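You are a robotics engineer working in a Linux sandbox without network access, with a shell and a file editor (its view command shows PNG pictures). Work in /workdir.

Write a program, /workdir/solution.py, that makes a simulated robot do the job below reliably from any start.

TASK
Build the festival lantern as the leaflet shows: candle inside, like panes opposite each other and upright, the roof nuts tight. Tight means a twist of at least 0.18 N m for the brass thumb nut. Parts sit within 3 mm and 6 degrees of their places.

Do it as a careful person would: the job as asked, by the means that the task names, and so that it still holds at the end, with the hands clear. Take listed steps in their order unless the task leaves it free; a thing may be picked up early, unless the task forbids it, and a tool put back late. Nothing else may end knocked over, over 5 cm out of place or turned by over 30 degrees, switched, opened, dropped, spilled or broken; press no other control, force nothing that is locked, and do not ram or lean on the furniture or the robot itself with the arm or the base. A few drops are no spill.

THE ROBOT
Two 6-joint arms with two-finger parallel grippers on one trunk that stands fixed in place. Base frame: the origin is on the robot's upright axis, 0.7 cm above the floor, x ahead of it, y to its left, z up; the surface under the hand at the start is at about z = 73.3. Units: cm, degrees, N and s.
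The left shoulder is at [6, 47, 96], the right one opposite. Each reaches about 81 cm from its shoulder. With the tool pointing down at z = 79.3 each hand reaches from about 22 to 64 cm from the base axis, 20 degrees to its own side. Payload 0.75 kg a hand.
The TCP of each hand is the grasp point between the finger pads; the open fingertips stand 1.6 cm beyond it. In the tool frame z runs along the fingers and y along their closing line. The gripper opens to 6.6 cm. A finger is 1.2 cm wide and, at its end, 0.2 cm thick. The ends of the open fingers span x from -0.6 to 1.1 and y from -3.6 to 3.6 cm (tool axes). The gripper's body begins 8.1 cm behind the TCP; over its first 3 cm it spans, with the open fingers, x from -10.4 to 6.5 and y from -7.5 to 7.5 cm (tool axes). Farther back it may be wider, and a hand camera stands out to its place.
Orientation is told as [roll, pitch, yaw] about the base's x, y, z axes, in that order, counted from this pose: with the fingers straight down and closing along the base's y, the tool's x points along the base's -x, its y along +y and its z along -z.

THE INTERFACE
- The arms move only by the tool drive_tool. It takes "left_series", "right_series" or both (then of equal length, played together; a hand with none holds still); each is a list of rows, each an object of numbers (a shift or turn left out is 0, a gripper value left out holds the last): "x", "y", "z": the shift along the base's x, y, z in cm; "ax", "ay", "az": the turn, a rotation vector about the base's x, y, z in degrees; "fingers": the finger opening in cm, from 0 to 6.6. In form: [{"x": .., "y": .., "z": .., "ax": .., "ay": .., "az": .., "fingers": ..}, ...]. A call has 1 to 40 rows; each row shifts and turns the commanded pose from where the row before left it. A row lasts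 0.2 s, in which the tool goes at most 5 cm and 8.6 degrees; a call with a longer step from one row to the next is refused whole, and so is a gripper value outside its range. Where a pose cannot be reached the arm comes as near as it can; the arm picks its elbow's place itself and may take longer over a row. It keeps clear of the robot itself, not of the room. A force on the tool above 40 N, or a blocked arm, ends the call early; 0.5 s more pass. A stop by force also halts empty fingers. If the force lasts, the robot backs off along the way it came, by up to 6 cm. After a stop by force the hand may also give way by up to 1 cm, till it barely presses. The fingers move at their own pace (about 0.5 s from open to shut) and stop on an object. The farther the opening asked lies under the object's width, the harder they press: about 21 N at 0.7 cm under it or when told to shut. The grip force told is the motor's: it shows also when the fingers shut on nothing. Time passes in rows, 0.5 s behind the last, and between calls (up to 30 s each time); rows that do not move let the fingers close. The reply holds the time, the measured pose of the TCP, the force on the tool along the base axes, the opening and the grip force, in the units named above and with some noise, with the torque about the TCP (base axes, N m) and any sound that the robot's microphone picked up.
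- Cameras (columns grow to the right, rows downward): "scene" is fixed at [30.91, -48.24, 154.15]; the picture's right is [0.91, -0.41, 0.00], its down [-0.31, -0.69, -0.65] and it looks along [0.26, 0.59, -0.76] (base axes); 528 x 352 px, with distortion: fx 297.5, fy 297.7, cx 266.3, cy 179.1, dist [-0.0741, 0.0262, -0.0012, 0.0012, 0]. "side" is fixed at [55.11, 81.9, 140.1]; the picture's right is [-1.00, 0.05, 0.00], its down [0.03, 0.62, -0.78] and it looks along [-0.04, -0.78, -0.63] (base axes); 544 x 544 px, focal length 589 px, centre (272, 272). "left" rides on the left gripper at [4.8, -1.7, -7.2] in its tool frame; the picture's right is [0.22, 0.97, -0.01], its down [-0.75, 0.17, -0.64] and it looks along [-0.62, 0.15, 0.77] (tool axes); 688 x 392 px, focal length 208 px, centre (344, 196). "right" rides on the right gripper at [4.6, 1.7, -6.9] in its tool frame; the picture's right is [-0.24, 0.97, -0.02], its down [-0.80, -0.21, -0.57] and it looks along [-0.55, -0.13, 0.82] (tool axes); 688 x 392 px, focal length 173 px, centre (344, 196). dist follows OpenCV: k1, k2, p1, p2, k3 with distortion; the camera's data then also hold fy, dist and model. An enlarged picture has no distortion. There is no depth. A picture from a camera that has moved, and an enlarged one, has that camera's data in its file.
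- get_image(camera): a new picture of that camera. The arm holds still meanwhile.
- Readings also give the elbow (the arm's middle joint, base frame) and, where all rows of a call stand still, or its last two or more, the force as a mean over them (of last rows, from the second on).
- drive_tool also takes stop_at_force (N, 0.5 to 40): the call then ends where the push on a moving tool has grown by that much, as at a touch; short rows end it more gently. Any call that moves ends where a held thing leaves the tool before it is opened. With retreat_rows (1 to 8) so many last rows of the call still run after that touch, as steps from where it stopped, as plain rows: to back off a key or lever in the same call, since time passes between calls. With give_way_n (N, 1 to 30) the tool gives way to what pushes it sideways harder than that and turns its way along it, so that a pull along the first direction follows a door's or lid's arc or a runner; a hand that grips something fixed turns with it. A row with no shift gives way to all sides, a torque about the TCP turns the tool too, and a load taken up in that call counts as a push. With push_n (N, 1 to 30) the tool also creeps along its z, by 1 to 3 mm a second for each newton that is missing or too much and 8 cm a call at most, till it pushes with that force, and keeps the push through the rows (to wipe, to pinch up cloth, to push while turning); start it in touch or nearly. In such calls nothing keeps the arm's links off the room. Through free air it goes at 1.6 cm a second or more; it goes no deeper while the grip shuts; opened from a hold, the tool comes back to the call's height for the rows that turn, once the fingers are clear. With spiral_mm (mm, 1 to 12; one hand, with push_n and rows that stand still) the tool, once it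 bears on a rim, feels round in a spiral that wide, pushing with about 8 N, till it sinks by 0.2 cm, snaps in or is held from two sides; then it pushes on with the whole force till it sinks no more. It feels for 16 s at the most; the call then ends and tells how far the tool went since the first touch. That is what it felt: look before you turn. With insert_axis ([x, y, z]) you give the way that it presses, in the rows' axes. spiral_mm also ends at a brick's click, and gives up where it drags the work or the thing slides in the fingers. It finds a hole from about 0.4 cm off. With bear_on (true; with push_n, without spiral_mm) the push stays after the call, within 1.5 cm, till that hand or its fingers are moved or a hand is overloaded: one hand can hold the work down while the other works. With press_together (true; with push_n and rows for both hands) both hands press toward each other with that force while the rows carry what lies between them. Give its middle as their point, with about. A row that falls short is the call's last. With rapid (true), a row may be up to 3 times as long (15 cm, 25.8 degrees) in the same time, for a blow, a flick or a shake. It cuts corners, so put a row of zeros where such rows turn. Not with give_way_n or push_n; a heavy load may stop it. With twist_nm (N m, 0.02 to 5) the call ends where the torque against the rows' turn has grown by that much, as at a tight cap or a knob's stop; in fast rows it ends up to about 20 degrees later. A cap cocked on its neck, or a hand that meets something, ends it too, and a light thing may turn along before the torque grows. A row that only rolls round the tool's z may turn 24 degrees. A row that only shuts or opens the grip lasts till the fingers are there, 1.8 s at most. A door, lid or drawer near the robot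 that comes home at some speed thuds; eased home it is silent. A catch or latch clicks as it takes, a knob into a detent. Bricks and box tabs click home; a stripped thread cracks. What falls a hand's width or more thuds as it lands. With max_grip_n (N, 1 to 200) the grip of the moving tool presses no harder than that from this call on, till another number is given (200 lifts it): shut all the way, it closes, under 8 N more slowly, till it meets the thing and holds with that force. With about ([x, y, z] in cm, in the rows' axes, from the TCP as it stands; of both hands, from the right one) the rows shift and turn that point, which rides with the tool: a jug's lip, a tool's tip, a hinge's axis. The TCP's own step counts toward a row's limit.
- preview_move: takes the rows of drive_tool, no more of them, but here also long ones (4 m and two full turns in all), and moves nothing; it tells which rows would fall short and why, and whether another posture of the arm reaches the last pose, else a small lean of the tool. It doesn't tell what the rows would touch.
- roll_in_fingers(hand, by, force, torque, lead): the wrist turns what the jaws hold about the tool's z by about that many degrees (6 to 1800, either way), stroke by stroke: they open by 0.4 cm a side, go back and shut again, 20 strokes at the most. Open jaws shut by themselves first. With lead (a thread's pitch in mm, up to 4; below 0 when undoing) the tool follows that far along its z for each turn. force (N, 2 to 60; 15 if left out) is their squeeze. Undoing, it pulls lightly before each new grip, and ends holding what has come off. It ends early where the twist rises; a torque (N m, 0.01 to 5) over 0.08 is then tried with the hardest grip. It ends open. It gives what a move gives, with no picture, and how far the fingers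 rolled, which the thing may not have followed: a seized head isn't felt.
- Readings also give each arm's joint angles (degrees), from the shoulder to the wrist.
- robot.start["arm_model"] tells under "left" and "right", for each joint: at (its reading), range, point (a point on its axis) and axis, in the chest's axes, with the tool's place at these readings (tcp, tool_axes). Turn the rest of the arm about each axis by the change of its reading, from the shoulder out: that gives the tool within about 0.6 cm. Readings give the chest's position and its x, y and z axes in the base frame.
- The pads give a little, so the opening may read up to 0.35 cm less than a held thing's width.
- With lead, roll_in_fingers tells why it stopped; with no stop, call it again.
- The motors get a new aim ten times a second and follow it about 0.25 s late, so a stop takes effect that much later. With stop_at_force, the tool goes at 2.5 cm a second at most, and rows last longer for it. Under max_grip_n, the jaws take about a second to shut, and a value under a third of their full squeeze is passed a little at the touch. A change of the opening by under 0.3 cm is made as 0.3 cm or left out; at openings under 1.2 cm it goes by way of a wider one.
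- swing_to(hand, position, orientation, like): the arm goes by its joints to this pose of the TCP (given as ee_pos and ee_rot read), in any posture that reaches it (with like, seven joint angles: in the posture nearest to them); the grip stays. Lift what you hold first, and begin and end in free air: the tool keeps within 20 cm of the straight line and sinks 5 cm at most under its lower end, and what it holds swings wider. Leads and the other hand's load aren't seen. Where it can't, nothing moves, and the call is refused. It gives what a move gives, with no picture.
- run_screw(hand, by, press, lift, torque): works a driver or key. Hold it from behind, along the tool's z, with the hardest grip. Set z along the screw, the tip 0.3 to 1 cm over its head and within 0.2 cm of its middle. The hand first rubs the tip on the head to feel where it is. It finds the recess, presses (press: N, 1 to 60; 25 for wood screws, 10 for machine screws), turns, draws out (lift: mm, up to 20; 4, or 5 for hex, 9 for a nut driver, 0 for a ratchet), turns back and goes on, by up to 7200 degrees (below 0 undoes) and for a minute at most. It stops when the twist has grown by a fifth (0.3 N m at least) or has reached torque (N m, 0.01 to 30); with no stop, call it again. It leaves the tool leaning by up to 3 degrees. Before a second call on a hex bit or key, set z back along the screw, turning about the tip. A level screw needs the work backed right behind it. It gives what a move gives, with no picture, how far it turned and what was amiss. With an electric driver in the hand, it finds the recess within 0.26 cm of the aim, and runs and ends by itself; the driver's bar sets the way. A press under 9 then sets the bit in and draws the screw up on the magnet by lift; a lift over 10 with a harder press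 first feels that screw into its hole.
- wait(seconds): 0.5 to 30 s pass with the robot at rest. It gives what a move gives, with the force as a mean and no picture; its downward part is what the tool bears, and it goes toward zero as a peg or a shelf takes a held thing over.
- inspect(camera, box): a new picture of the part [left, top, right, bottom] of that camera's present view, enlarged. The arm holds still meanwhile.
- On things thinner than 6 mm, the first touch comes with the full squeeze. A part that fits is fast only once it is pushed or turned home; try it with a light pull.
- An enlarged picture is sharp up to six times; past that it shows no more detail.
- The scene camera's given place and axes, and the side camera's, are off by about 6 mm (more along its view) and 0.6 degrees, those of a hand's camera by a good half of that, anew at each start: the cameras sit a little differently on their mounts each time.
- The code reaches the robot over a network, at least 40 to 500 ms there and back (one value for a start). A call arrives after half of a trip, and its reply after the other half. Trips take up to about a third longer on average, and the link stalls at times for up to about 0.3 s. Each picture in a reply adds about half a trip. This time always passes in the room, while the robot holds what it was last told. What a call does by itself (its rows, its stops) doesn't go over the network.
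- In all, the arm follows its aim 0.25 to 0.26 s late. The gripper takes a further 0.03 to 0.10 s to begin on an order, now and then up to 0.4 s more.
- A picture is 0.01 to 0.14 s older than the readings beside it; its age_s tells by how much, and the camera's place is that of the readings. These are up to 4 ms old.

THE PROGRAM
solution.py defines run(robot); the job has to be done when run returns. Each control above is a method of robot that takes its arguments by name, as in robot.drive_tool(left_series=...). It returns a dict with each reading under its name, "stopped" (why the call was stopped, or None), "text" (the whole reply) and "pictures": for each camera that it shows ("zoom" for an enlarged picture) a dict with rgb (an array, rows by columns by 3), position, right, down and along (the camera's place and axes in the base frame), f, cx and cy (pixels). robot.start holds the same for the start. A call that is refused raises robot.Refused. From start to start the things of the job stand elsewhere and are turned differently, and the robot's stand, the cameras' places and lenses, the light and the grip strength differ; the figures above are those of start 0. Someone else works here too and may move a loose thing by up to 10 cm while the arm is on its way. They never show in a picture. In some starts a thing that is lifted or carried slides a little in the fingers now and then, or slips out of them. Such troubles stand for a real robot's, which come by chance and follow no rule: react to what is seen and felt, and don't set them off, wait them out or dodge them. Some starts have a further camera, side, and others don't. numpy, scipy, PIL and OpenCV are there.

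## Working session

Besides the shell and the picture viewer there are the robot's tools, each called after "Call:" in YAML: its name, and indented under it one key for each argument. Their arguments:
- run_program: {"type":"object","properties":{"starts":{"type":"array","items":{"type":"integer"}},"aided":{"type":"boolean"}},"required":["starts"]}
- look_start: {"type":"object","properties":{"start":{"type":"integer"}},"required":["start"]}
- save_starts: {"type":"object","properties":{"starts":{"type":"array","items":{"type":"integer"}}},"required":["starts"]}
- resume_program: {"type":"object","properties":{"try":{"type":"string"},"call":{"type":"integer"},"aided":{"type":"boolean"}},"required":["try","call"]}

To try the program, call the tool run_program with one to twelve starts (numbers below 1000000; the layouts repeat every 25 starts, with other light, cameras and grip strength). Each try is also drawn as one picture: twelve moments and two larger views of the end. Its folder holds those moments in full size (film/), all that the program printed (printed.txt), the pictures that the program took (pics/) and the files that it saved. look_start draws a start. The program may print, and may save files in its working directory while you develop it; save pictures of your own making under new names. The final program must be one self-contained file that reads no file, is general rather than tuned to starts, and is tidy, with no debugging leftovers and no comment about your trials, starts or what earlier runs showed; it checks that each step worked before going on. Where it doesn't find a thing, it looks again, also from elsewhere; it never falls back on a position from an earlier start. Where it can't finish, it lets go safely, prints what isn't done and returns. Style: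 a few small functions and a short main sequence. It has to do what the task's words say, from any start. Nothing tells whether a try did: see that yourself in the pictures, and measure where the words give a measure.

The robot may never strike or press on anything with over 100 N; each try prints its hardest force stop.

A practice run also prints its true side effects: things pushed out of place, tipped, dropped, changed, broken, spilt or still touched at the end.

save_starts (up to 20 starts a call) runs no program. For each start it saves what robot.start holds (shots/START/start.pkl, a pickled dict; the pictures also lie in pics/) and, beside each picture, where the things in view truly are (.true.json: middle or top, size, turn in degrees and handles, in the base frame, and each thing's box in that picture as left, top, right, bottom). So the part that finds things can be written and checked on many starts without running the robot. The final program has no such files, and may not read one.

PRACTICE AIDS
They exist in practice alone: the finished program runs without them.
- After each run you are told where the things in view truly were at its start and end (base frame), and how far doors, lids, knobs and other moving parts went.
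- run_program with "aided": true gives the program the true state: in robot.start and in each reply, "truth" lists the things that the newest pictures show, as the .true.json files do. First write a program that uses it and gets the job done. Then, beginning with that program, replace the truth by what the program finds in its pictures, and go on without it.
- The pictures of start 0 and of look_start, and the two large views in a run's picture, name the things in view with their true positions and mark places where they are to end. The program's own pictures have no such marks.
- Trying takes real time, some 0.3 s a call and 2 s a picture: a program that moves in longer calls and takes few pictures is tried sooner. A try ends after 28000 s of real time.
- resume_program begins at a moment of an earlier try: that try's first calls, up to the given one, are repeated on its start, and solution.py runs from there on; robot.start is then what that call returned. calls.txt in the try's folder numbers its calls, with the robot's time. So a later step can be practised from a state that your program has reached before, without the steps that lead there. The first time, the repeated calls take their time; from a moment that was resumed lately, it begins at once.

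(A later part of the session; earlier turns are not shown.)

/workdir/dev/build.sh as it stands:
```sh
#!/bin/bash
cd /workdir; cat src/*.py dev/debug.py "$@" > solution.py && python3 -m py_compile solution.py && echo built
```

```bash
cd /workdir && cat src/g_bench.py src/h_plan.py
```

```text
# ---------------------------------------------------------------- the bench

@dataclass
class Kind:
    """How a kind of part is handled: the grasp's height and width, and how deep the part sinks into its seat.

    Where there is room, a tall part is gripped `deeper`, so that it can slide in the fingers without falling out.
    """

    shape: Shape
    grasp: float
    width: float
    entry: float
    deeper: float = 0.0


KINDS = {"base": Kind(BASE, 8.5, 0.8, 0), "board": Kind(BOARD, 2.2, 1.9, 0),
         "candle": Kind(CANDLE, 4.9, 3.76, 0.9), "post": Kind(POST, 10, 2.2, 13, 1.3),
         "red pane": Kind(PANE, 9.7, 0.4, POST_HEIGHT, 2), "yellow pane": Kind(PANE, 9.7, 0.4, POST_HEIGHT, 2),
         "roof": Kind(ROOF, 4.7, 2.24, 1.5), "nut": Kind(NUT, 0.95, 2.45, 0.35)}

FEET = np.arange(-0.33, 1.5, 0.33)  # heights at which a part may be seen to rest, on the table or on the board

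# The leaflet's parts in their order, each with its place on the base.
WALLS = [pose(turn=(0, 0, yaw)) @ pose((0, 5.5, FLOOR)) for yaw in (0, 180, 90, 270)]
LEAFLET = [("candle", pose((0, 0, FLOOR))), *[("post", pose((*rod, FLOOR))) for rod in RODS],
           *zip(("red pane", "red pane", "yellow pane", "yellow pane"), WALLS),
           ("roof", pose((0, 0, FLOOR + POST_HEIGHT))),
           *[("nut", pose((*rod, FLOOR + POST_HEIGHT + EAVES))) for rod in RODS]]


def built(count):
    """The lantern's shape with so many of the leaflet's parts on it."""
    shape = BASE
    for name, place in LEAFLET[:count]:
        shape = shape.joined(KINDS[name].shape, place)
        if name == "roof":
            shape.rim = place[2, 3] + ROOF.rim
    return shape


class Bench:
    """The arms, and what is known of the things on the table."""

    def __init__(self, robot):
        self.arms = [Arm(robot, "left"), Arm(robot, "right")]
        self.lantern = self.board = self.board_home = None
        self.loose, self.inserted, self.done, self.surveys = [], 0, 0, 0
        self.mishaps = (Failure, robot.Refused)

    def other(self, arm):
        return self.arms[arm is self.arms[0]]

    def nearest(self, spot):
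        return min(self.arms, key=lambda arm: arm.distance(spot))

    @property
    def parts(self):
        return [part for part in (self.lantern, self.board, *self.loose) if part]

    @property
    def missing(self):
        return Counter(name for name, _ in LEAFLET[self.done:]) - Counter(part.name for part in self.loose)

    @property
    def ceiling(self):
        """A height at which a hand or its load clears everything."""
        return self.lantern.corners[:, 2].max() + 3.5 if self.lantern else 0

    def obstacles(self, *apart_from):
        return np.concatenate([STAND_EDGE, *(part.points for part in self.parts if part not in apart_from)])

    def seat(self, place):
        """The pose of a place on the lantern."""
        return self.lantern.pose @ upright(place[:3, 3] * self.lantern.scale, yaw_of(place))

    def park(self, arm):
        arm.stand(PARK, self.ceiling)

    def stand_back(self):
        """Frees the hands of all but the loads that they still have, and parks them."""
        for arm in sorted(self.arms, key=lambda arm: -abs(arm.tool[1, 3])):
            arm.set_fingers(0 if arm.load else max(2.9, arm.gap + 1.5))
            if arm.load and arm.gap < 0.4 * KINDS[arm.load.name].width:
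                arm.load, arm.hold = None, PAD
            self.park(arm)

    def survey(self):
        """Pictures of the whole table from the empty hands, each time from other places."""
        shift = np.array([-3, 3, 1, 8, -6, 0]) * np.sin(self.surveys * np.array([1, 2, 1, 4, 1, 0]))
        views = []
        self.stand_back()
        for arm in (arm for arm in self.arms if not arm.load):
            for station in STATIONS:
                arm.stand(station + shift, self.ceiling)
                views.append(arm.look())
        if not self.surveys:
            calibrate(self.arms, views)
        self.surveys += 1
        return views

    def find_lantern(self, views):
        if self.lantern:
            found = find(self.lantern, views, [self.table], [self.lantern.scale])
        else:
            found = find(Part("base", BASE, pose()), views, np.arange(72.2, 76, 0.4), np.arange(0.895, 1.12, 0.035))
        if not found:
            raise Failure("the base is not to be seen")
        self.lantern, self.table = found[0], found[0].pose[2, 3]

    def find_loose(self, views):
        self.loose, scale = [], self.lantern.scale
        for name in ("roof", "candle", "yellow pane", "post", "nut"):
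            shape = KINDS[name].shape
            most = sum(KINDS[wanted].shape is shape for wanted, _ in LEAFLET[self.done:])
            feet = self.table + (FEET if shape in (POST, PANE) else FEET[:3])
            for part in find(Part(name, shape, pose()), views, feet, [scale], most, [self.lantern, *self.loose],
                             least=0.385 if shape is NUT else 0.32):
                self.loose.append(replace(part, name="red pane") if shape is PANE and is_red(part, views) else part)

    def find_board(self, views):
        found = find(Part("board", BOARD, pose()), views, [self.table], [self.lantern.scale], 1, self.loose)
        if not found:
            raise Failure("the parts board is not to be seen")
        self.board = found[0]

    def find_fallen(self, views, name):
        """Looks for missing parts of this name that lie on their side, maybe with one end on the board."""
        shape, half, scale = KINDS[name].shape, KINDS[name].width / 2, self.lantern.scale
        shift, turn = np.array([-shape.rim / 2, 0, half]), (0, 90, 0)
        lying = shape.moved(pose(shift, turn))
        lying.rim, lying.period = (2 * half, 180) if shape is POST else (half, 360)
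        for part in find(Part(name, lying, pose()), views, self.table + FEET, [scale], self.missing[name], self.parts,
                         slope=6, least=0.43):
            self.loose.append(replace(part, shape=shape, pose=part.pose @ pose(shift * scale, turn)))

    def take_stock(self):
        """Finds the lantern anew and, if both hands are empty, the loose parts; looks twice if some are missing."""
        views = self.survey()
        self.find_lantern(views)
        if not any(arm.load for arm in self.arms):
            self.find_loose(views)
            if self.missing:
                views += self.survey()
                self.find_loose(views)
            self.find_board(views)
            for name in sorted({"candle", "post"} & set(self.missing)):
                self.find_fallen(views, name)
            self.clutter = sum(abs(fft.ifft2(level_edges(views, self.table + z))) for z in (0.5, 1.5, 3)) / len(views)
        DEBUG("stock", self.lantern.scale, [(p.name, p.pose[:3, 3].round(1).tolist()) for p in self.parts])


# ---------------------------------------------------------------- planning

STATION = np.array([30, 4])  # where both hands reach all over the lantern
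FOREARM_ROOM = 4.5
LEANS, FALLEN_LEANS = sorted(range(-40, 51, 5), key=abs), sorted(range(-95, 96, 5), key=abs)


def opening_for(part):
    return max(2.9, KINDS[part.name].width * part.scale + 1.8)


def hand_for(part):
    left, right = finger_poses(opening_for(part))
    return WRIST.joined(FINGER, left).joined(FINGER, right)


def effort(bench, arm, hand, obstacles, tool, lift=0.0, tipping=0):
    """How awkward a pose of the tool is; infinite if it is blocked or, also when lifted, out of reach."""
    eased = arm.eased(tool, tipping)
    if eased is None or arm.eased(raised(tool, lift), tipping + 1) is None:
        return np.inf
    near = obstacles[length(obstacles - tool[:3, 3]) < 20]
    ground = near[:, 2].min(initial=bench.table)
    room = min(hand.clearance(eased, near), 2 * (carry(eased, hand.corners)[:, 2].min() - ground))
    posture = arm.posture(eased)
    forearm = arm.chain.forearm(posture)
    tall = obstacles[obstacles[:, 2] > forearm[:, 2].min() - FOREARM_ROOM]
    if room < 0.1 or np.any(length(tall[:, None] - forearm) < FOREARM_ROOM):
        return np.inf
    strain = 0.1 * abs(posture[3]) + 0.03 * abs(posture[5]) + 20 * max(0, abs(posture[5]) - 158)
    return strain + 100 * abs(tool[2, 1]) + 4 * length(step_between(tool, eased)[3:]) + 60 * max(0, 0.8 - room)


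def plan_carry(bench, arm, part, target, entry):
    """The easiest way for an arm to take a part to a target: its cost, the grasp, and the part's like pose for it."""
    hand, obstacles = hand_for(part), bench.obstacles()
    turns = [pose(turn=(0, 0, yaw)) for yaw in range(0, 360, part.shape.period or 15)]
    ends = [pose(), pose((0, 0, POST_HEIGHT * part.scale), (180, 0, 0))] if part.shape is POST else [pose()]
    like_poses = [part.pose @ end @ turn for end in ends for turn in turns]
    tipping, leans = 30 if part.shape is PANE else 0, FALLEN_LEANS if part.fallen else LEANS
    kind, headings, best = KINDS[part.name], range(0, 90 if part.shape is ROOF else 1, 15), (np.inf, None, None)
    for deeper, lean, heading in itertools.product(sorted({kind.deeper, 0})[::-1], leans, headings):
        if (least := abs(lean) + 22 * (deeper < kind.deeper)) > best[0]:
            continue
        grasp = hand_pose((0, 0, kind.grasp * part.scale - deeper), heading, lean) @ inverse(PAD)
        picks = [effort(bench, arm, hand, obstacles, like @ grasp, 2, tipping) for like in like_poses]
        if least + min(picks) < best[0]:
            puts = [effort(bench, arm, hand, obstacles, target @ turn @ grasp, entry + 2) for turn in turns]
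            if (cost := least + min(picks) + min(puts)) < best[0]:
                put = turns[np.argmin(puts)]
                best = (cost, put @ grasp, like_poses[np.argmin(picks)] @ put.T)
    return best


def choose(bench, options, entry=0.0):
    """The easiest of the options (arm, part, target), and its grasp."""
    plans = [(*plan_carry(bench, *option, entry), *option) for option in options]
    cost, grasp, like_pose, arm, part, target = min(plans, key=lambda plan: plan[0])
    if cost == np.inf:
        raise OutOfReach(f"no hand can take the {part.name} there")
    part.pose = like_pose
    DEBUG("plan", part.name, arm.side, part.spot, "cost", cost, "lean", 180 - tilt_of(grasp), arm.posture(part.pose @ grasp), arm.posture(target @ grasp))
    return arm, part, target, grasp


def free_spots(bench, arm, part, keep_off):
    """Bare places on the table, well within the arm's reach and away from the given points, the best one first."""
    spots = np.array(list(itertools.product(range(27, 50), range(-50, 51))))
    busy = ndimage.maximum_filter(ndimage.gaussian_filter(bench.clutter, 4), 25)
    cost = (length(spots - (31, 26 * arm.sign)) + 1800 * busy[tuple(((spots - MAP_CORNER) / CELL).astype(int).T)]
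            + 10 * np.maximum(0, part.shape.radius + 5 - KDTree(bench.obstacles(part)[:, :2]).query(spots)[0])
            + 10 * np.maximum(0, part.shape.radius + 21 - KDTree(keep_off).query(spots)[0]))
    return [upright((*spot, bench.table), 30 * rank) for rank, spot in enumerate(spots[cost.argsort()[:160:8]])]


def trail(base, rod, goal, bend):
    """The poses that the base takes when one of its rods is drawn along a curve toward a goal for the base."""
    middle, first = base.spot @ [1, 1j], carry(base.placed, (*rod, 0))[:2] @ [1, 1j]
    reach, goal = abs(first - middle), goal @ [1, 1j]
    bulge = (middle + goal) / 2 + (goal - middle) * (0.6 * abs(bend) + 1j * bend)
    last = goal + reach * np.exp(1j * np.angle(goal - (middle + 2 * bulge) / 3))
    share = np.linspace(0, 1, 25)
    way = (1 - share) ** 2 * first + 2 * share * (1 - share) * bulge + share ** 2 * last
    headings = [np.angle(first - middle)]
    for step in np.diff(way):
        headings.append(headings[-1] + (step * np.exp(-1j * headings[-1])).imag / (2 * reach))
    middles, yaws = way - reach * np.exp(1j * np.array(headings)), np.degrees(headings - headings[0])
    return [upright((at.real, at.imag, base.pose[2, 3]), yaw_of(base.pose) + yaw) for at, yaw in zip(middles, yaws)]


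def room_along(way, scale, points):
    """How far the points lie from the base's plate in each pose of its way."""
    return np.array([np.abs(carry(inverse(at), points)[:, :2]).max(1).min() for at in way]) - 7.8 * scale


def room_to_stand(at, scale):
    """How far the lantern's posts are from the robot's own stand, with the base in the given pose."""
    return (box(6.6 * scale) @ at[0, :2]).min() + at[0, 3] - STAND_EDGE[0, 0]


def walls_effort(bench, station):
    """How awkward the worst of the panes' places is for the hand by the board, with the base at a station."""
    arm = bench.nearest(bench.board.spot)
    top = np.array([0, 5.5, FLOOR + POST_HEIGHT + KINDS["red pane"].grasp]) * bench.lantern.scale + (0, 0.7, 2)
    return max(next((abs(lean) for lean, heading in itertools.product(LEANS, (0, 180)) if arm.eased(
        station @ pose(turn=(0, 0, side)) @ hand_pose(top, heading, lean) @ inverse(PAD), 0) is not None), 200)
               for side in range(0, 360, 90))


def plan_hold(bench, part, handle, way, obstacles, limit=np.inf):
    """The easiest hold, under a limit, on a part's handle as it slides along a way: its cost, the arm and the grasp."""
    hand, best = hand_for(part), (limit, None, None)
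    for lean, heading, arm in itertools.product(range(5, 51, 5), range(0, 360, 90), bench.arms):
        grasp = hand_pose(np.r_[handle, KINDS[part.name].grasp] * part.scale, heading, lean) @ inverse(PAD)
        cost = lean / 3
        for at in way[::3]:
            if cost < best[0]:
                cost += effort(bench, arm, hand, np.r_[obstacles, replace(part, pose=at).points], at @ grasp) / 20
        if cost < best[0]:
            best = (cost, arm, grasp)
    return best


def plan_drag(bench):
    """How to draw the base to the station: the arm, its grasp on a rod, the base's way and the nuts that lie in it."""
    base, nuts = bench.lantern, [part for part in bench.loose if part.shape is NUT]
    fixed, ways = bench.obstacles(base, *nuts), []
    low = fixed[fixed[:, 2] < bench.table + 2.5]
    for rod in sorted(RODS, key=lambda rod: length(carry(base.placed, (*rod, 0))[:2] - STATION))[:2]:
        for *shift, bend in itertools.product(range(-6, 1), range(-10, 3, 2), np.linspace(-0.7, 0.7, 15)):
            way = trail(base, rod, STATION + shift, bend)
            room, end = room_along(way, base.scale, low), way[-1][:2, 3]
            blocking = [nut for nut in nuts
                        if room_along(way[::2], base.scale, nut.points)[1:].min() < 1.5 or length(nut.spot - end) < 19]
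            squeeze = np.minimum(2.5, room[0] + np.arange(len(way)) * 0.2) - room
            too_near = max(0, STATION[0] - 3.5 - end[0], *(1.1 - room_to_stand(at, base.scale) for at in way[12:]))
            cost = (2 * length(end - STATION) + 100 * too_near + 30 * squeeze.max(initial=0)
                    + 4 * len(blocking) + abs(wrapped(yaw_of(way[-1]) - yaw_of(way[0]))) / 10 + 5 * abs(bend))
            ways.append((cost, rod, way, blocking))
    best = (np.inf,)
    for cost, rod, way, blocking in sorted(ways, key=lambda option: option[0]):
        if cost > best[0]:
            break
        cost += walls_effort(bench, way[-1])
        holding, arm, grasp = plan_hold(bench, base, rod, way, fixed, best[0] - cost)
        if arm:
            best = (cost + holding, arm, grasp, way, blocking)
    if best[0] == np.inf:
        raise OutOfReach("no hand can draw the base near")
    DEBUG("drag", best[0], best[1].side, "lean", 180 - tilt_of(best[2]), base.spot, yaw_of(base.pose), best[3][-1][:2, 3], yaw_of(best[3][-1]), len(best[4]), room_along(best[3], base.scale, low).min(), walls_effort(bench, best[3][-1]), min(room_to_stand(at, base.scale) for at in best[3]))
    return best[1:]
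```

```bash
cd /workdir && cat src/d_shapes.py src/e_fit.py src/f_find.py; ls runs | tail -15; cat runs/064_start115/printed.txt; cat runs/064_start117/printed.txt
```

```text
# ---------------------------------------------------------------- shapes

def box(x, y=None):
    return np.array([(1, -1), (1, 1), (-1, 1), (-1, -1)]) * (x, x if y is None else y)


def disc(radius, sides=24, phase=0.0):
    angles = (np.arange(sides) + phase) * 2 * np.pi / sides
    return radius * np.c_[np.cos(angles), np.sin(angles)]


class Solid:
    """A body spanned by outlines at rising heights.

    Its `edges` are rows of: point, direction, the normals of the two faces that meet there.
    Its `planes` bound its convex hull; a hollow one is a bore, which hides nothing.
    """

    def __init__(self, *levels, at=(0, 0), hollow=False, spacing=0.4):
        rings = np.array([np.c_[outline + np.array(at), np.full(len(outline), z)] for outline, z in levels])
        rings = rings[:, ::-1] if hollow else rings
        ahead = np.roll(rings, -1, 1)
        sides = unit(np.cross(ahead[:-1] - rings[:-1], rings[1:] - rings[:-1]))
        up = np.broadcast_to([0.0, 0, 1], sides[:1].shape)
        faces = np.concatenate([-up, sides, up])
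        across = np.stack([rings, ahead, faces[:-1], faces[1:]], 2).reshape(-1, 4, 3)
        along = np.stack([rings[:-1], rings[1:], np.roll(sides, 1, 1), sides], 2).reshape(-1, 4, 3)
        edges = []
        for a, b, first, second in across[-len(rings[0]):] if hollow else np.concatenate([across, along]):
            count = max(1, round(length(b - a) / spacing))
            edges += [(a + (b - a) * (k + 0.5) / count, unit(b - a), first, second) for k in range(count)]
        self.edges, self.corners = np.array(edges), rings.reshape(-1, 3)
        self.planes = None if hollow else np.unique(ConvexHull(self.corners).equations.round(5), axis=0)


class Shape:
    """Solids that look the same after a turn by `period` (0 if round) and have a telling rim at the height `rim`."""

    def __init__(self, *solids, rim=0.0, period=0):
        self.rim, self.period = rim, period
        self.edges = np.concatenate([solid.edges for solid in solids])
        self.corners = np.concatenate([solid.corners for solid in solids])
        self.hulls = [solid.planes for solid in solids if solid.planes is not None]
        self.height, self.radius = self.corners[:, 2].max(), length(self.corners[:, :2]).max()

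    def moved(self, at):
        shape = copy.copy(self)
        shape.edges, shape.corners = self.edges @ at[:3, :3].T, carry(at, self.corners)
        shape.edges[:, 0] += at[:3, 3]
        shape.hulls = [planes @ inverse(at) for planes in self.hulls]
        return shape

    def joined(self, other, at):
        """This shape with another one built on at the given pose."""
        both, other = copy.copy(self), other.moved(at)
        both.edges, both.corners = np.r_[self.edges, other.edges], np.r_[self.corners, other.corners]
        both.hulls = self.hulls + other.hulls
        return both

    def clearance(self, placed, points):
        """About how far the nearest of the points lies outside this shape, so placed."""
        local = carry(inverse(placed), points).T
        return min((planes[:, :3] @ local + planes[:, 3:]).max(0).min(initial=99) for planes in self.hulls)

    def hides(self, placed, eye, points, margin=-0.03):
        """Which points this shape, so placed, hides from the eye."""
        eye, points = carry(inverse(placed), eye), carry(inverse(placed), points)
        hidden = np.zeros(len(points), bool)
        for planes in self.hulls:
            rates = planes[:, :3] @ (points - eye).T + 1e-9
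            crossings = (margin - planes @ np.r_[eye, 1])[:, None] / rates
            hidden |= np.where(rates < 0, crossings, 0).max(0) < np.where(rates > 0, crossings, 1).min(0)
        return hidden


# The parts at their usual size; the lantern's scale is measured.
RODS, FLOOR, POST_HEIGHT, EAVES, SLOTS = box(5.5), 2.2, 11.5, 0.6, (-9, -3, 3, 9)
GROOVED = np.concatenate([np.array([(1.1, -1.1), (1.1, -0.25), (0.7, -0.25), (0.7, 0.25), (1.1, 0.25)])
                          @ pose(turn=(0, 0, -angle))[:2, :2] for angle in range(0, 360, 90)])
BASE = Shape(Solid((box(7.8), 0), (box(7.8), 1.1), (box(7.2), FLOOR)),
             Solid((disc(2.42), FLOOR), (disc(2.42), 3.1)), Solid((disc(2.12), FLOOR), (disc(2.12), 3.1), hollow=True),
             *[Solid((box(0.4), FLOOR), (box(0.4), 12.85), (box(0.27), 13.5), at=rod) for rod in RODS],
             *[Solid((disc(0.3, 12), 13.5), (disc(0.3, 12), 15.05), (disc(0.21, 12), 15.2), at=rod, spacing=0.15)
               for rod in RODS], rim=FLOOR, period=90)
POST = Shape(Solid((GROOVED, 0), (GROOVED, POST_HEIGHT), spacing=0.2),
             Solid((box(0.43), 0), (box(0.43), POST_HEIGHT), hollow=True, spacing=0.2), rim=POST_HEIGHT, period=90)
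PANE = Shape(Solid((box(4.72, 0.2), 0), (box(4.72, 0.2), 11.4), spacing=0.2), rim=11.4, period=180)
CANDLE = Shape(Solid((disc(1.88, 32), 0), (disc(1.88, 32), 5.5)),
               Solid((disc(0.3, 12), 5.5), (disc(0.43, 12), 6.2), (disc(0.08, 12), 7.3)), rim=5.5)
ROOF = Shape(Solid((box(7.8), 0), (box(7.8), EAVES)),
             *[Solid((disc(0.37, 12), 0), (disc(0.37, 12), EAVES), at=rod, hollow=True) for rod in RODS],
             Solid((disc(4.1, 8, 0.5), EAVES), (disc(4.1, 8, 0.5), 0.87)),
             Solid((disc(1.12), 3.85), (disc(1.12), 5.45), (disc(0.98), 5.75), (disc(0.6), 5.95), (disc(0.1), 6)),
             rim=EAVES, period=90)
NUT = Shape(Solid((disc(1.25, 32), 0), (disc(1.25, 32), 1.2), (disc(0.6, 32), 1.72), (disc(0.1, 32), 1.85)), rim=1.2)
BOARD = Shape(Solid((box(11.5, 12), 0), (box(11.5, 12), 1)),
              *[Solid((box(5.3, 0.35), 1), (box(5.3, 0.35), 2.5), at=(4.5, slot + side))
                for slot in SLOTS for side in (-0.6, 0.6)], rim=1, period=360)
FINGER = Shape(Solid((box(1.87, 0.9) + (0, 1.35), -3.4), (box(0.5, 0.05) + (0.37, 0.05), 1.55)),
               Solid((box(3.5, 2.5) + (-1, 3), -9), (box(2.65, 1.1) + (0.15, 1.65), -5),
                     (box(2.3, 1) + (0.3, 1.45), -3.8)))
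WRIST = Shape(Solid((box(9, 8) - (2, 0), -20), (box(9, 8) - (2, 0), -8)),
              Solid((box(2.5, 4.3) + (5, 0), -8), (box(2.5, 4.3) + (5, 0), -5.3)))
STAND_EDGE = np.linspace((18, -60, 83), (18, 60, 83), 240)  # the front of the slab that carries the arms


# ---------------------------------------------------------------- fitting shapes to pictures

@dataclass(eq=False)
class Part:
    """A thing of the job; its pose is that of the middle of its foot."""

    name: str
    shape: Shape
    pose: np.ndarray
    scale: float = 1.0
    pivot: np.ndarray = field(default_factory=pose)
    origin: np.ndarray = None

    @property
    def placed(self):
        return self.pose * [self.scale, self.scale, self.scale, 1]

    def changed(self, step):
        """Shifted, turned and grown by the seven numbers of the step, which count in the pivot's axes."""
        change = self.pivot @ pose(step[:3], step[3:6]) @ inverse(self.pivot)
        return replace(self, pose=self.pose @ change, scale=self.scale + step[6])

    @property
    def corners(self):
        return carry(self.placed, self.shape.corners)

    @property
    def points(self):
        return carry(self.placed, self.shape.edges[::2, 0])

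    @property
    def spot(self):
        return self.pose[:2, 3]

    @property
    def fallen(self):
        return self.pose[2, 2] < 0.5

    def excludes(self, other):
        """Whether this part leaves the other no room; the board may lie under any part, only its rails take room."""
        foot = (*other.spot, self.pose[2, 3] + (2.5 if self.shape is BOARD else 0.3))
        return other.shape is not BOARD and self.shape.clearance(self.placed, [foot]) < 1.1


def finger_poses(gap):
    return [np.diag([1, side, 1, 1]) @ pose((0, gap / 2, 0)) for side in (1, -1)]


def behind_fingers(view, points):
    return np.any([FINGER.hides(view.tool @ finger, view.camera[:3, 3], points, 0.1)
                   for finger in finger_poses(view.gap)], axis=0)


class Outline:
    """The edges of a part that one view can show, and how they move in its picture with a step of the part."""

    def __init__(self, part, view, others, most):
        eye, chance = view.camera[:3, 3], np.random.default_rng(0)
        point, direction, first, second = part.shape.edges.transpose(1, 0, 2)
        sight = unit(carry(inverse(part.placed), eye) - point)
        facing = np.sort([(first * sight).sum(1), (second * sight).sum(1)], axis=0)
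        seen = (facing[1] > 0) & ((facing[0] < 0) | ((first * second).sum(1) < 0.75))
        world = carry(part.placed, point)
        seen &= view.shows(view.project(world)) & (length(np.cross(sight, direction)) > chance.random(len(seen)))
        seen[seen] = ~behind_fingers(view, world[seen])
        for other in [part, *others]:
            seen[seen] = ~other.shape.hides(other.placed, eye, world[seen])
        chosen = chance.permutation(np.flatnonzero(seen))[:most]
        self.view, self.pixel = view, length(world[chosen] - eye) / view.focal
        self.pixels, self.slopes = slopes(lambda step: view.project(carry(part.changed(step).placed, point[chosen])),
                                          np.zeros(7))
        ahead = view.project(carry(part.placed, (point + 0.01 * direction)[chosen]))
        self.normals = unit(ahead - self.pixels)[:, ::-1] * (1, -1)

    def match(self, steps, tolerance):
        """After each step, for each edge: the way to the picture's nearest like edge, its slopes, and how it fits."""
        pixels = self.pixels[:, None] + (self.slopes @ steps.T).transpose(0, 2, 1)
        normals = np.broadcast_to(self.normals[:, None], pixels.shape)
        tree, marked = self.view.edges
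        apart, nearest = tree.query(self.view.keyed(pixels, normals), eps=0.3)
        width = np.maximum(tolerance / self.pixel, 0.7)[:, None]
        across = ((tree.data[nearest, :2] - pixels) * normals).sum(2) / width
        loose = apart / (2 * width + self.view.focal / 250)
        rates = np.einsum("nk,nkj->nj", self.normals, self.slopes) / width
        return across, rates, marked[nearest] / (1 + across ** 2 + loose ** 4)


def polish(outlines, steps, centre, spread, tolerances):
    """Lets the steps lay the outlines on the pictures' edges; gives the best one and the share of edges it meets."""
    for tolerance in tolerances:
        across, rates, fits = map(np.concatenate, zip(*(outline.match(steps, tolerance) for outline in outlines)))
        best = np.argsort(-fits.sum(0))[:1 + len(steps) // 2]
        weighted = (0.3 * fits.T[best, None]) ** 2 * rates.T
        pull = weighted @ across.T[best, :, None] + ((centre - steps[best]) / spread ** 2)[..., None]
        steps = steps[best] + np.linalg.solve(weighted @ rates + np.diag(spread ** -2), pull)[..., 0]
    return steps[0], fits[:, best[0]].sum() / (len(fits) + 5)


def fit(part, views, spread, others=(), tries=300):
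    """The part as the views show it, within about `spread` of its present pose, and the share of its edges seen."""
    spread, centre = np.maximum(spread, 1e-4), np.zeros(7)
    others = [other for other in others if other is not part]
    for most, count, reach, tolerances in [(300, tries, 1, (0.3, 0.25, 0.2, 0.15, 0.1, 0.07, 0.05, 0.05)),
                                           (600, tries // 8, 0.4, (0.15, 0.1, 0.07, 0.05, 0.05)),
                                           (2000, 1, 0, (0.06, 0.04, 0.03, 0.03, 0.05))]:
        outlines = [Outline(part, view, others, most // len(views)) for view in views]
        steps = np.random.default_rng(0).uniform(-reach, reach, (count, 7)) * spread
        step, agreement = polish(outlines, steps * np.tanh(np.arange(count) / 5)[:, None], centre, spread, tolerances)
        part, centre = part.changed(step), centre - step
    return part, agreement


# ---------------------------------------------------------------- finding parts

CELL, MAP_CORNER, MAP_CELLS = 0.25, np.array([18, -64]), (256, 512)


def spectrum_of_strokes(points, directions, weights):
    """Draws short strokes on a map of the table, as doubled angles, and gives the map's Fourier transform."""
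    drawing = np.zeros(MAP_CELLS, np.complex64)
    cells = np.round(points / CELL).astype(int) % MAP_CELLS
    np.add.at(drawing, tuple(cells.T), weights * (unit(directions) @ [1, 1j]) ** 2)
    return fft.fft2(drawing)


def level_edges(views, z):
    """The edges of all views laid on the level z, where those that truly lie at that level add up."""
    strokes = []
    for view in views:
        tree, marked = view.edges
        pixels, angle = tree.data[:, :2], np.arctan2(tree.data[:, 3], tree.data[:, 2]) / 2
        points = view.lay(pixels, z)
        directions = view.lay(pixels + np.c_[-np.sin(angle), np.cos(angle)], z) - points
        mapped = np.all((points > MAP_CORNER) & ((points - MAP_CORNER) / CELL < MAP_CELLS), axis=1)
        strokes.append((points - MAP_CORNER, directions, mapped * marked * np.minimum(length(directions), 0.15)))
    return ndimage.fourier_gaussian(spectrum_of_strokes(*map(np.concatenate, zip(*strokes))), 0.7)


def likely_places(part, views, feet, scales, count):
    """The poses, with the foot at one of the given heights, in which the part's rim meets the most edges."""
    shape = part.shape
    rim = shape.edges[np.isclose(shape.edges[:, 0, 2], shape.rim)]
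    guesses, best, chosen = [], np.zeros(MAP_CELLS), np.zeros(MAP_CELLS, int)
    for foot, scale in itertools.product(feet, scales):
        edges = level_edges(views, foot + shape.rim * scale)
        for yaw in yaw_of(part.pose) - shape.period / 2 + np.arange(0, shape.period or 1, 3):
            points, directions = carry(pose(turn=(0, 0, yaw)), rim[:, :2])[..., :2].transpose(1, 0, 2)
            score = fft.ifft2(edges * spectrum_of_strokes(points * scale, directions, 1).conj()).real
            chosen[score > best], best = len(guesses), np.maximum(best, score)
            guesses.append((foot, scale, yaw))
    peaks = np.argwhere(best == ndimage.maximum_filter(best, 13))
    for cell in peaks[np.argsort(-best[tuple(peaks.T)])[:count]]:
        foot, scale, yaw = guesses[chosen[tuple(cell)]]
        yield replace(part, pose=upright((*(MAP_CORNER + cell * CELL), foot), yaw), scale=scale,
                      pivot=pose((0, 0, shape.rim)))


def best_views(part, views, count=8):
    """The views that show the most of a part from nearest."""
    def worth(view):
        corners = part.corners[::max(1, len(part.corners) // 20)]
        seen = view.shows(view.project(corners)) & ~behind_fingers(view, corners)
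        return seen.mean() / length(corners - view.camera[:3, 3]).mean()
    return sorted(views, key=worth)[-count:]


def find(part, views, feet, scales, most=1, others=(), slope=0.3, least=0.32):
    """Up to so many parts of this kind, apart from the others, that show at least the given share of their edges."""
    spread = (0.3, 0.3, 0.3, 2 if part.shape is PANE else 0.3, slope, 4, 0.02 * (len(scales) > 1))
    sure, likely = [], []
    for guess in likely_places(part, views, feet, scales, 90):
        if len(sure) < most and not any(other.excludes(guess) for other in [*others, *sure]):
            guess, agreement = fit(guess, best_views(guess, views), spread, others, 40)
            DEBUG("find", part.name, guess.pose[:3, 3], agreement)
            likely.append((agreement, guess))
            sure += [guess] * (agreement > least + 0.08).item()
    for agreement, guess in sorted(likely, key=lambda pair: -pair[0]):
        if agreement > least and not any(other.excludes(guess) for other in sure):
            sure.append(guess)
    return sure[:most]


def is_red(pane, views):
    """Whether the upper margin of a pane is red rather than yellow."""
    margin = carry(pane.placed, [(x, 0, 11.1) for x in range(-4, 5)])
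    colours = []
    for view in best_views(pane, views):
        pixels = view.project(margin)
        column, row = pixels[view.shows(pixels) & ~behind_fingers(view, margin)].round().astype(int).T
        colours += list(view.rgb[row, column] + 1.0)
    red, green, _ = np.transpose(colours)
    DEBUG("colour", np.median(green / red))
    return np.median(green / red) < 0.65
063_start96
063_start97
063_start98
064_start103
064_start109
064_start110
064_start112
064_start113
064_start114
064_start115
064_start116
064_start117
064_start118
064_start119
064_start124
Mishap: the right arm was stopped: stopped in row 1 (right hand): the force on the tool passed its limit at 51 N (the readings are from after the stop); the commanded pose is now the measured one.
Mishap: the nut is not where it was.
Mishap: the nut is not where it was.
Mishap: the nut is not where it was.
Mishap: the nut is not where it was.
Mishap: the nut is not where it was.
Not built in: candle, post, post, post, post, red pane, red pane, yellow pane, yellow pane, roof, nut, nut, nut, nut
Mishap: the right arm was stopped: stopped in row 11 (right hand): the held thing left the tool; the commanded pose is now the measured one.
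Mishap: the nut does not go in.
Mishap: the nut does not go in.
Mishap: the nut does not go in.
Mishap: the nut does not go in.
Mishap: the nut is not where it was.
Mishap: no nut is to be seen.
Not built in: nut
```

```bash
cd /workdir && dev/build.sh && wc -l solution.py && tail -30 runs/064_start115/calls.txt | cut -c1-200; grep -n "51 N\|stopped" runs/064_start115/calls.txt | head; ls runs/064_start115 runs/064_start115/pics | head -30
```

```text
built
1507 solution.py
281 582.3 s get_image
282 586.1 s drive_tool
283 586.3 s get_image
284 589.1 s drive_tool
285 589.3 s get_image
286 593.5 s drive_tool
287 593.7 s get_image
288 601.4 s drive_tool
289 604.9 s drive_tool
290 605.1 s inspect
291 607.1 s drive_tool
292 609.6 s drive_tool
293 609.8 s inspect
294 611.6 s drive_tool
295 612.5 s drive_tool
296 615.0 s drive_tool
297 618.8 s drive_tool
298 622.5 s drive_tool
299 625.6 s drive_tool
300 627.5 s drive_tool
301 629.0 s drive_tool
302 630.5 s drive_tool
303 632.0 s drive_tool
304 633.5 s drive_tool
305 635.0 s drive_tool
306 636.5 s drive_tool
307 637.6 s drive_tool
308 639.7 s drive_tool
309 642.6 s drive_tool
310 646.3 s drive_tool
runs/064_start115:
calls.txt
film
film.png
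pics
printed.txt
solution.py

runs/064_start115/pics:
000_left.json
000_left.png
000_right.json
000_right.png
000_scene.json
000_scene.png
000_side.json
000_side.png
010_left.json
010_left.png
013_left.json
013_left.png
016_left.json
016_left.png
018_left.json
018_left.png
021_left.json
021_left.png
023_left.json
023_left.png
026_left.json
```

View /workdir/runs/064_start115/film.png

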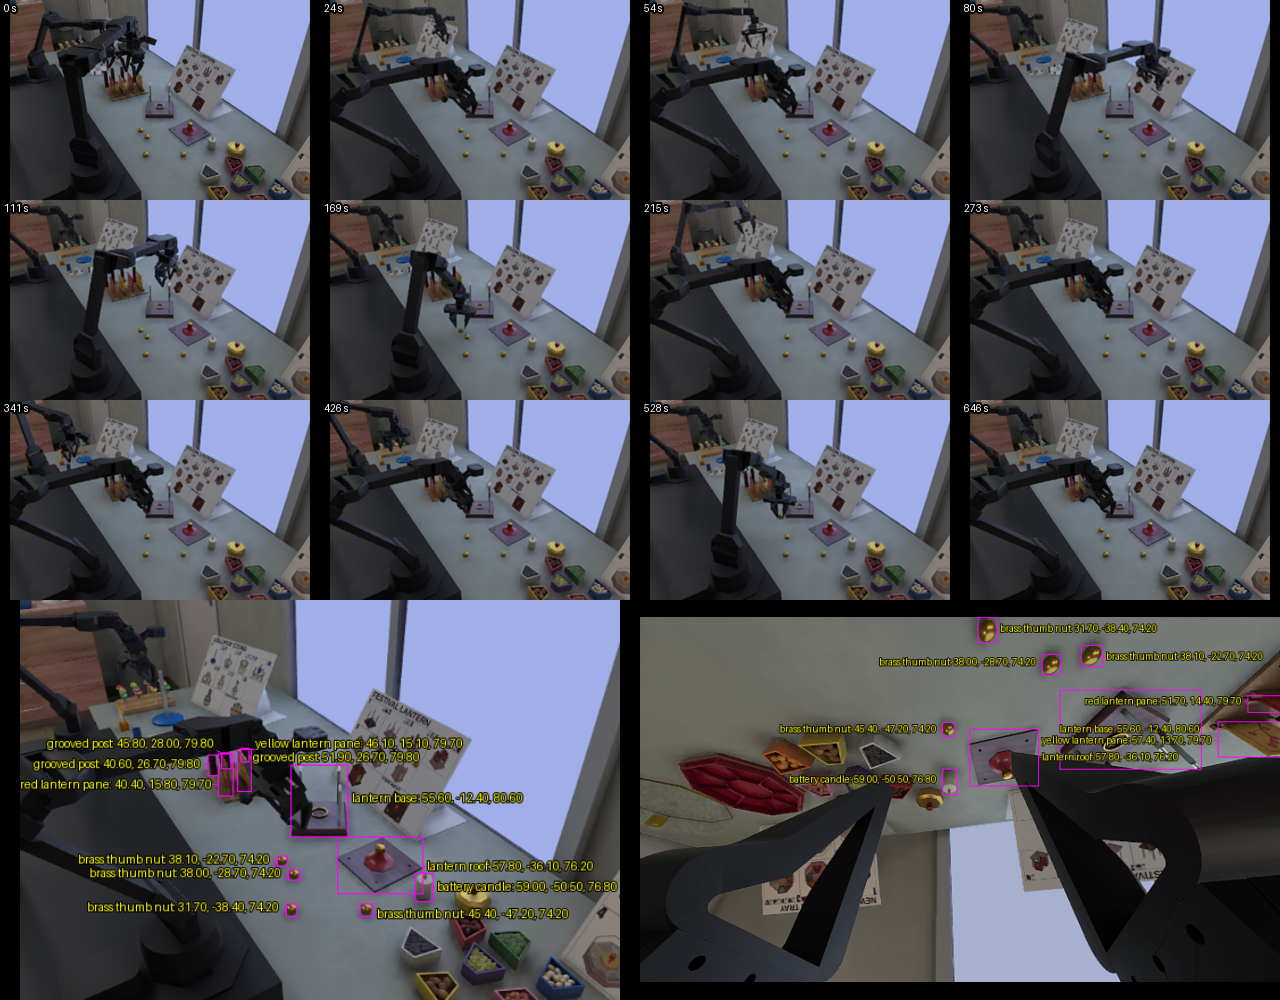

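Call:
run_program:
  starts: [115,117,124]

```text
start 115: the program ran to its end; ended at 3312 s after 1521 calls; force stops 0; side effects: none; picture: runs/065_start115/film.png
truly, at the start (base frame, cm): lantern base middle [55.6, -12.4, 80.6], turned -123.0 degrees; grooved post middle [40.6, 26.7, 79.8], turned 173.0 degrees; grooved post middle [45.8, 28.0, 79.8], turned -14.0 degrees; grooved post middle [51.9, 26.7, 79.8], turned -107.0 degrees; grooved post middle [58.7, 23.0, 79.8], turned 63.0 degrees; red lantern pane middle [40.4, 15.8, 79.7], turned -97.0 degrees; yellow lantern pane middle [46.1, 15.1, 79.7], turned -97.0 degrees; red lantern pane middle [51.7, 14.4, 79.7], turned -97.0 degrees; yellow lantern pane middle [57.4, 13.7, 79.7], turned -97.0 degrees; battery candle middle [59.0, -50.5, 76.8], turned 101.0 degrees; lantern roof middle [57.8, -36.1, 76.2], turned -89.0 degrees; brass thumb nut middle [38.0, -22.7, 74.2], turned 117.0 degrees; brass thumb nut middle [38.0, -28.7, 74.2], turned 86.0 degrees; brass thumb nut middle [31.7, -38.4, 74.2], turned 52.0 degrees; brass thumb nut middle [45.4, -47.2, 74.2], turned 115.0 degrees; pine parts board middle [49.6, 19.0, 74.7], turned -97.0 degrees
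truly, at the end (base frame, cm): lantern base middle [27.3, 0.8, 80.6], turned -108.0 degrees; grooved post middle [20.7, -2.6, 80.9], turned 72.0 degrees; grooved post middle [23.9, 7.4, 80.9], turned -108.0 degrees; grooved post middle [33.9, 4.2, 80.9], turned -107.0 degrees; grooved post middle [30.7, -5.8, 80.9], turned -17.0 degrees; red lantern pane middle [28.9, 5.8, 80.9], turned -17.0 degrees; yellow lantern pane middle [22.3, 2.3, 80.9], turned -108.0 degrees; red lantern pane middle [25.8, -4.2, 80.9], turned -17.0 degrees; yellow lantern pane middle [32.3, -0.7, 80.9], turned 72.0 degrees; battery candle middle [27.3, 0.9, 78.9], turned 173.0 degrees; lantern roof middle [27.4, 0.8, 89.3], turned -17.0 degrees; brass thumb nut middle [23.9, 7.4, 87.8], turned 95.0 degrees; brass thumb nut middle [20.7, -2.6, 87.8], turned 67.0 degrees; brass thumb nut middle [33.9, 4.3, 87.8], turned -164.0 degrees; brass thumb nut middle [30.7, -5.8, 87.8], turned 120.0 degrees; small socket wheel middle [30.6, 59.4, 75.0], turned -114.0 degrees
Mishap: the right arm was stopped: stopped in row 6 (right hand): the held thing left the tool; the commanded pose is now the measured one.

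start 117: the program ran to its end; ended at 3123 s after 1421 calls; force stops 0; side effects: none; picture: runs/065_start117/film.png
truly, at the start (base frame, cm): lantern base middle [54.6, -0.3, 81.1], turned -101.0 degrees; grooved post middle [51.2, 33.8, 80.2], turned -10.0 degrees; grooved post middle [55.4, 36.3, 80.2], turned -40.0 degrees; grooved post middle [62.4, 33.6, 80.2], turned 97.0 degrees; grooved post middle [70.2, 35.1, 80.2], turned -120.0 degrees; red lantern pane middle [49.8, 22.4, 80.1], turned -98.0 degrees; yellow lantern pane middle [60.0, 20.5, 80.1], turned -85.0 degrees; red lantern pane middle [56.1, 21.5, 80.1], turned -98.0 degrees; yellow lantern pane middle [68.7, 19.8, 80.1], turned -98.0 degrees; battery candle middle [55.3, -39.1, 76.9], turned 66.0 degrees; lantern roof middle [62.6, -24.2, 76.2], turned -88.0 degrees; brass thumb nut middle [39.5, -7.9, 74.0], turned 132.0 degrees; brass thumb nut middle [51.4, -20.7, 74.0], turned 108.0 degrees; brass thumb nut middle [44.8, -23.5, 74.0], turned 107.0 degrees; brass thumb nut middle [48.9, -40.9, 74.0], turned 43.0 degrees; small socket wheel middle [35.9, 67.0, 74.8], turned -130.0 degrees
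truly, at the end (base frame, cm): lantern base middle [29.4, 5.5, 81.1], turned -74.0 degrees; grooved post middle [36.6, 1.5, 81.5], turned -74.0 degrees; grooved post middle [22.2, 9.5, 81.5], turned -74.0 degrees; grooved post middle [33.4, 12.7, 81.5], turned 17.0 degrees; grooved post middle [25.4, -1.7, 81.5], turned -165.0 degrees; red lantern pane middle [27.9, 11.1, 81.4], turned 16.0 degrees; yellow lantern pane middle [23.8, 4.0, 81.4], turned 106.0 degrees; red lantern pane middle [30.9, -0.2, 81.4], turned 16.0 degrees; yellow lantern pane middle [35.0, 7.1, 81.4], turned 106.0 degrees; battery candle middle [29.3, 5.6, 79.2], turned 112.0 degrees; lantern roof middle [29.3, 5.5, 90.7], turned -74.0 degrees; brass thumb nut middle [25.4, -1.7, 89.2], turned 154.0 degrees; brass thumb nut middle [36.6, 1.5, 89.2], turned 163.0 degrees; brass thumb nut middle [22.2, 9.6, 89.2], turned 163.0 degrees; brass thumb nut middle [33.4, 12.7, 89.2], turned 112.0 degrees; white melon seed dish middle [47.9, -55.0, 74.8], turned -2.0 degrees

start 124: the program ran to its end; ended at 5322 s after 2328 calls; force stops 0; side effects: none; picture: runs/065_start124/film.png
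truly, at the start (base frame, cm): lantern base middle [57.9, -2.3, 80.5], turned -67.0 degrees; grooved post middle [50.2, 36.6, 79.7], turned 169.0 degrees; grooved post middle [56.0, 31.3, 79.7], turned 170.0 degrees; grooved post middle [59.9, 30.2, 79.7], turned -155.0 degrees; grooved post middle [67.9, 30.7, 79.7], turned 144.0 degrees; red lantern pane middle [47.3, 22.7, 79.7], turned -107.0 degrees; yellow lantern pane middle [58.3, 19.4, 79.7], turned -107.0 degrees; red lantern pane middle [51.4, 22.8, 79.7], turned -117.0 degrees; yellow lantern pane middle [63.8, 17.7, 79.7], turned -107.0 degrees; battery candle middle [44.0, -43.4, 76.7], turned 77.0 degrees; lantern roof middle [60.3, -25.0, 76.1], turned -102.0 degrees; brass thumb nut middle [41.7, -11.1, 74.1], turned 78.0 degrees; brass thumb nut middle [48.9, -20.2, 74.1], turned 114.0 degrees; brass thumb nut middle [40.9, -25.6, 74.1], turned 102.0 degrees; brass thumb nut middle [45.2, -31.5, 74.1], turned 90.0 degrees; small socket wheel middle [34.3, 69.1, 74.9], turned -32.0 degrees
truly, at the end (base frame, cm): lantern base middle [30.9, 2.3, 80.5], turned -78.0 degrees; grooved post middle [37.2, -1.8, 80.8], turned 103.0 degrees; grooved post middle [34.9, 8.6, 80.8], turned 102.0 degrees; grooved post middle [24.6, 6.3, 80.8], turned -168.0 degrees; grooved post middle [26.9, -4.0, 80.8], turned 103.0 degrees; red lantern pane middle [32.1, -2.8, 80.8], turned -168.0 degrees; yellow lantern pane middle [25.8, 1.1, 80.8], turned -78.0 degrees; red lantern pane middle [29.8, 7.5, 80.8], turned -168.0 degrees; yellow lantern pane middle [36.0, 3.5, 80.8], turned -78.0 degrees; battery candle middle [31.0, 2.3, 78.8], turned 90.0 degrees; lantern roof middle [31.0, 2.4, 89.2], turned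 -78.0 degrees; brass thumb nut middle [37.2, -1.7, 87.8], turned 145.0 degrees; brass thumb nut middle [26.9, -4.0, 87.8], turned -115.0 degrees; brass thumb nut middle [24.6, 6.3, 87.8], turned -116.0 degrees; brass thumb nut middle [34.9, 8.6, 87.8], turned -142.0 degrees; white melon seed dish middle [44.8, -50.7, 75.1], turned -2.0 degrees
Mishap: the left arm was stopped: stopped in row 4 (left hand): the held thing left the tool; the commanded pose is now the measured one.
Mishap: the left arm was stopped: stopped in row 4 (left hand): the held thing left the tool; the commanded pose is now the measured one.
Mishap: the right arm was stopped: stopped in row 4 (right hand): the held thing left the tool; the commanded pose is now the measured one.
```

```bash
cd /workdir && cp /tmp/final_063.py solution.py; ls dev exp; sed -n 75,125p runs/064_start115/calls.txt | tr '\n' ';'; echo; ls runs/064_start115/pics | grep zoom | grep png | tr '\n' ' '; grep -n "calib" -A3 runs/065_start115/debug.txt | head -20; grep -n "measure nut\|tipped\|at grasp\|grip nut" runs/065_start115/debug.txt | head -20
```

```text
dev:
agree.py
base0.py
brief.py
build.sh
cal_all.py
debug.py
dims.py
dims2.py
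dragplot.py
ed.py
final.py
find0.py
fitkin.py
inslog.py
kin.py
load.py
mkpreset.py
nutfit.py
nutlog.py
ortho.py
postlog.py
preset.py
resume.py
sfm.py
shapes0.py
showfit.py
slips.py
state.py
tfind.py
tplan.py
tru.py
truthfit.py

exp:
cal22.py
cock.py
drop.py
e1.py
e10.py
e11.py
e12.py
e2.py
e3.py
e4.py
e5.py
e6.py
e7.py
e8.py
e9.py
fixboard.py
j1.py
lay.py
lib.py
pane.py
tight.py
twist.py
75 170.3 s drive_tool;76 172.0 s drive_tool;77 173.5 s drive_tool;78 174.6 s drive_tool;79 176.5 s drive_tool;80 177.4 s drive_tool;81 180.7 s drive_tool;82 184.0 s drive_tool;83 187.3 s drive_tool;84 189.2 s drive_tool;85 190.7 s drive_tool;86 192.2 s drive_tool;87 193.7 s drive_tool;88 195.2 s drive_tool;89 196.7 s drive_tool;90 198.2 s drive_tool;91 199.2 s drive_tool;92 200.1 s swing_to;93 201.0 s drive_tool;94 202.1 s drive_tool;95 205.6 s drive_tool;96 208.3 s drive_tool;97 211.2 s drive_tool;98 211.4 s get_image;99 215.4 s drive_tool;100 215.6 s get_image;101 220.6 s drive_tool;102 220.8 s get_image;103 223.6 s drive_tool;104 223.8 s get_image;105 227.6 s drive_tool;106 227.8 s get_image;107 231.8 s drive_tool;108 232.0 s get_image;109 235.0 s drive_tool;110 235.2 s get_image;111 238.0 s drive_tool;112 238.2 s get_image;113 242.0 s drive_tool;114 242.2 s get_image;115 245.6 s drive_tool;116 245.8 s get_image;117 251.0 s drive_tool;118 251.2 s get_image;119 253.8 s drive_tool;120 254.0 s get_image;121 257.8 s drive_tool;122 258.0 s get_image;123 260.8 s drive_tool;124 261.0 s get_image;125 265.4 s drive_tool;
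087_zoom.png 090_zoom.png 092_zoom.png 157_zoom.png 161_zoom.png 203_zoom.png 206_zoom.png 246_zoom.png 249_zoom.png 289_zoom.png 293_zoom.png 332_zoom.png 335_zoom.png 65:calib 12988 7116 0.85 [1454  304  132   88   65   45] 
66- [[ 0.02  0.07 -0.18 -0.07  2.35  0.69 -0.19  0.1  -0.01  0.12 -0.07  0.   -0.07  0.32 -0.09]
67- [-0.26  0.04  0.27  1.28  1.33 -2.78 -0.05  0.16 -0.2   0.33 -0.15 -0.    0.07 -0.33  0.08]]
68-    . fit 0
239:  tipped 0.68 0.68 3.55
242:  measure nut 0.65 [ 0.04 -0.02  0.13 -0.    0.    0.  ] [ 37.95 -22.83  73.27]
247:  measure nut 0.74 [ 0. -0.  0.  0. -0. -0.] [ 37.95 -22.82  73.27]
252:  at grasp [ 0.   -0.02 -0.08  0.18 -0.01 -0.41] 1.40
254:  grip nut 2.24 2.35
257:  grip nut 2.24 2.35
296:  at grasp [-0.22 -0.08 -0.6  -0.19  0.17 -0.02] -0.60
387:  at grasp [ 0.13  0.15  0.11  0.26 -0.48 -0.01] 1.80
455:  at grasp [ 0.04  0.01 -0.03  0.06  0.17 -0.03] 1.70
567:  at grasp [-0.01  0.03  0.09  0.   -0.17  0.01] 0.70
663:  at grasp [-0.15  0.04  0.04 -0.03  0.16  0.18] 1.10
773:  at grasp [ 0.03 -0.03  0.04  0.09  0.01 -0.05] 1.90
883:  at grasp [-0.09  0.02 -0.03  0.21  0.19 -0.07] 2.30
994:  at grasp [ 0.03 -0.01  0.09 -0.19 -0.22  0.01] 2.30
1161:  at grasp [-0.04 -0.05  0.12 -0.06 -0.02 -0.03] 0.90
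1254:  at grasp [-0.13 -0.06  0.58  0.22  0.16  0.14] 0.60
1347:  at grasp [-0.12  0.03 -0.03 -0.26  0.49 -0.12] 1.70
1435:  tipped 0.67 0.67 1.39
1438:  measure nut 0.66 [-0.1   0.14 -0.02 -0.    0.   -0.  ] [ 45.57 -47.27  73.25]
1443:  measure nut 0.73 [-0.   -0.02 -0.   -0.   -0.   -0.  ] [ 45.55 -47.27  73.25]
```

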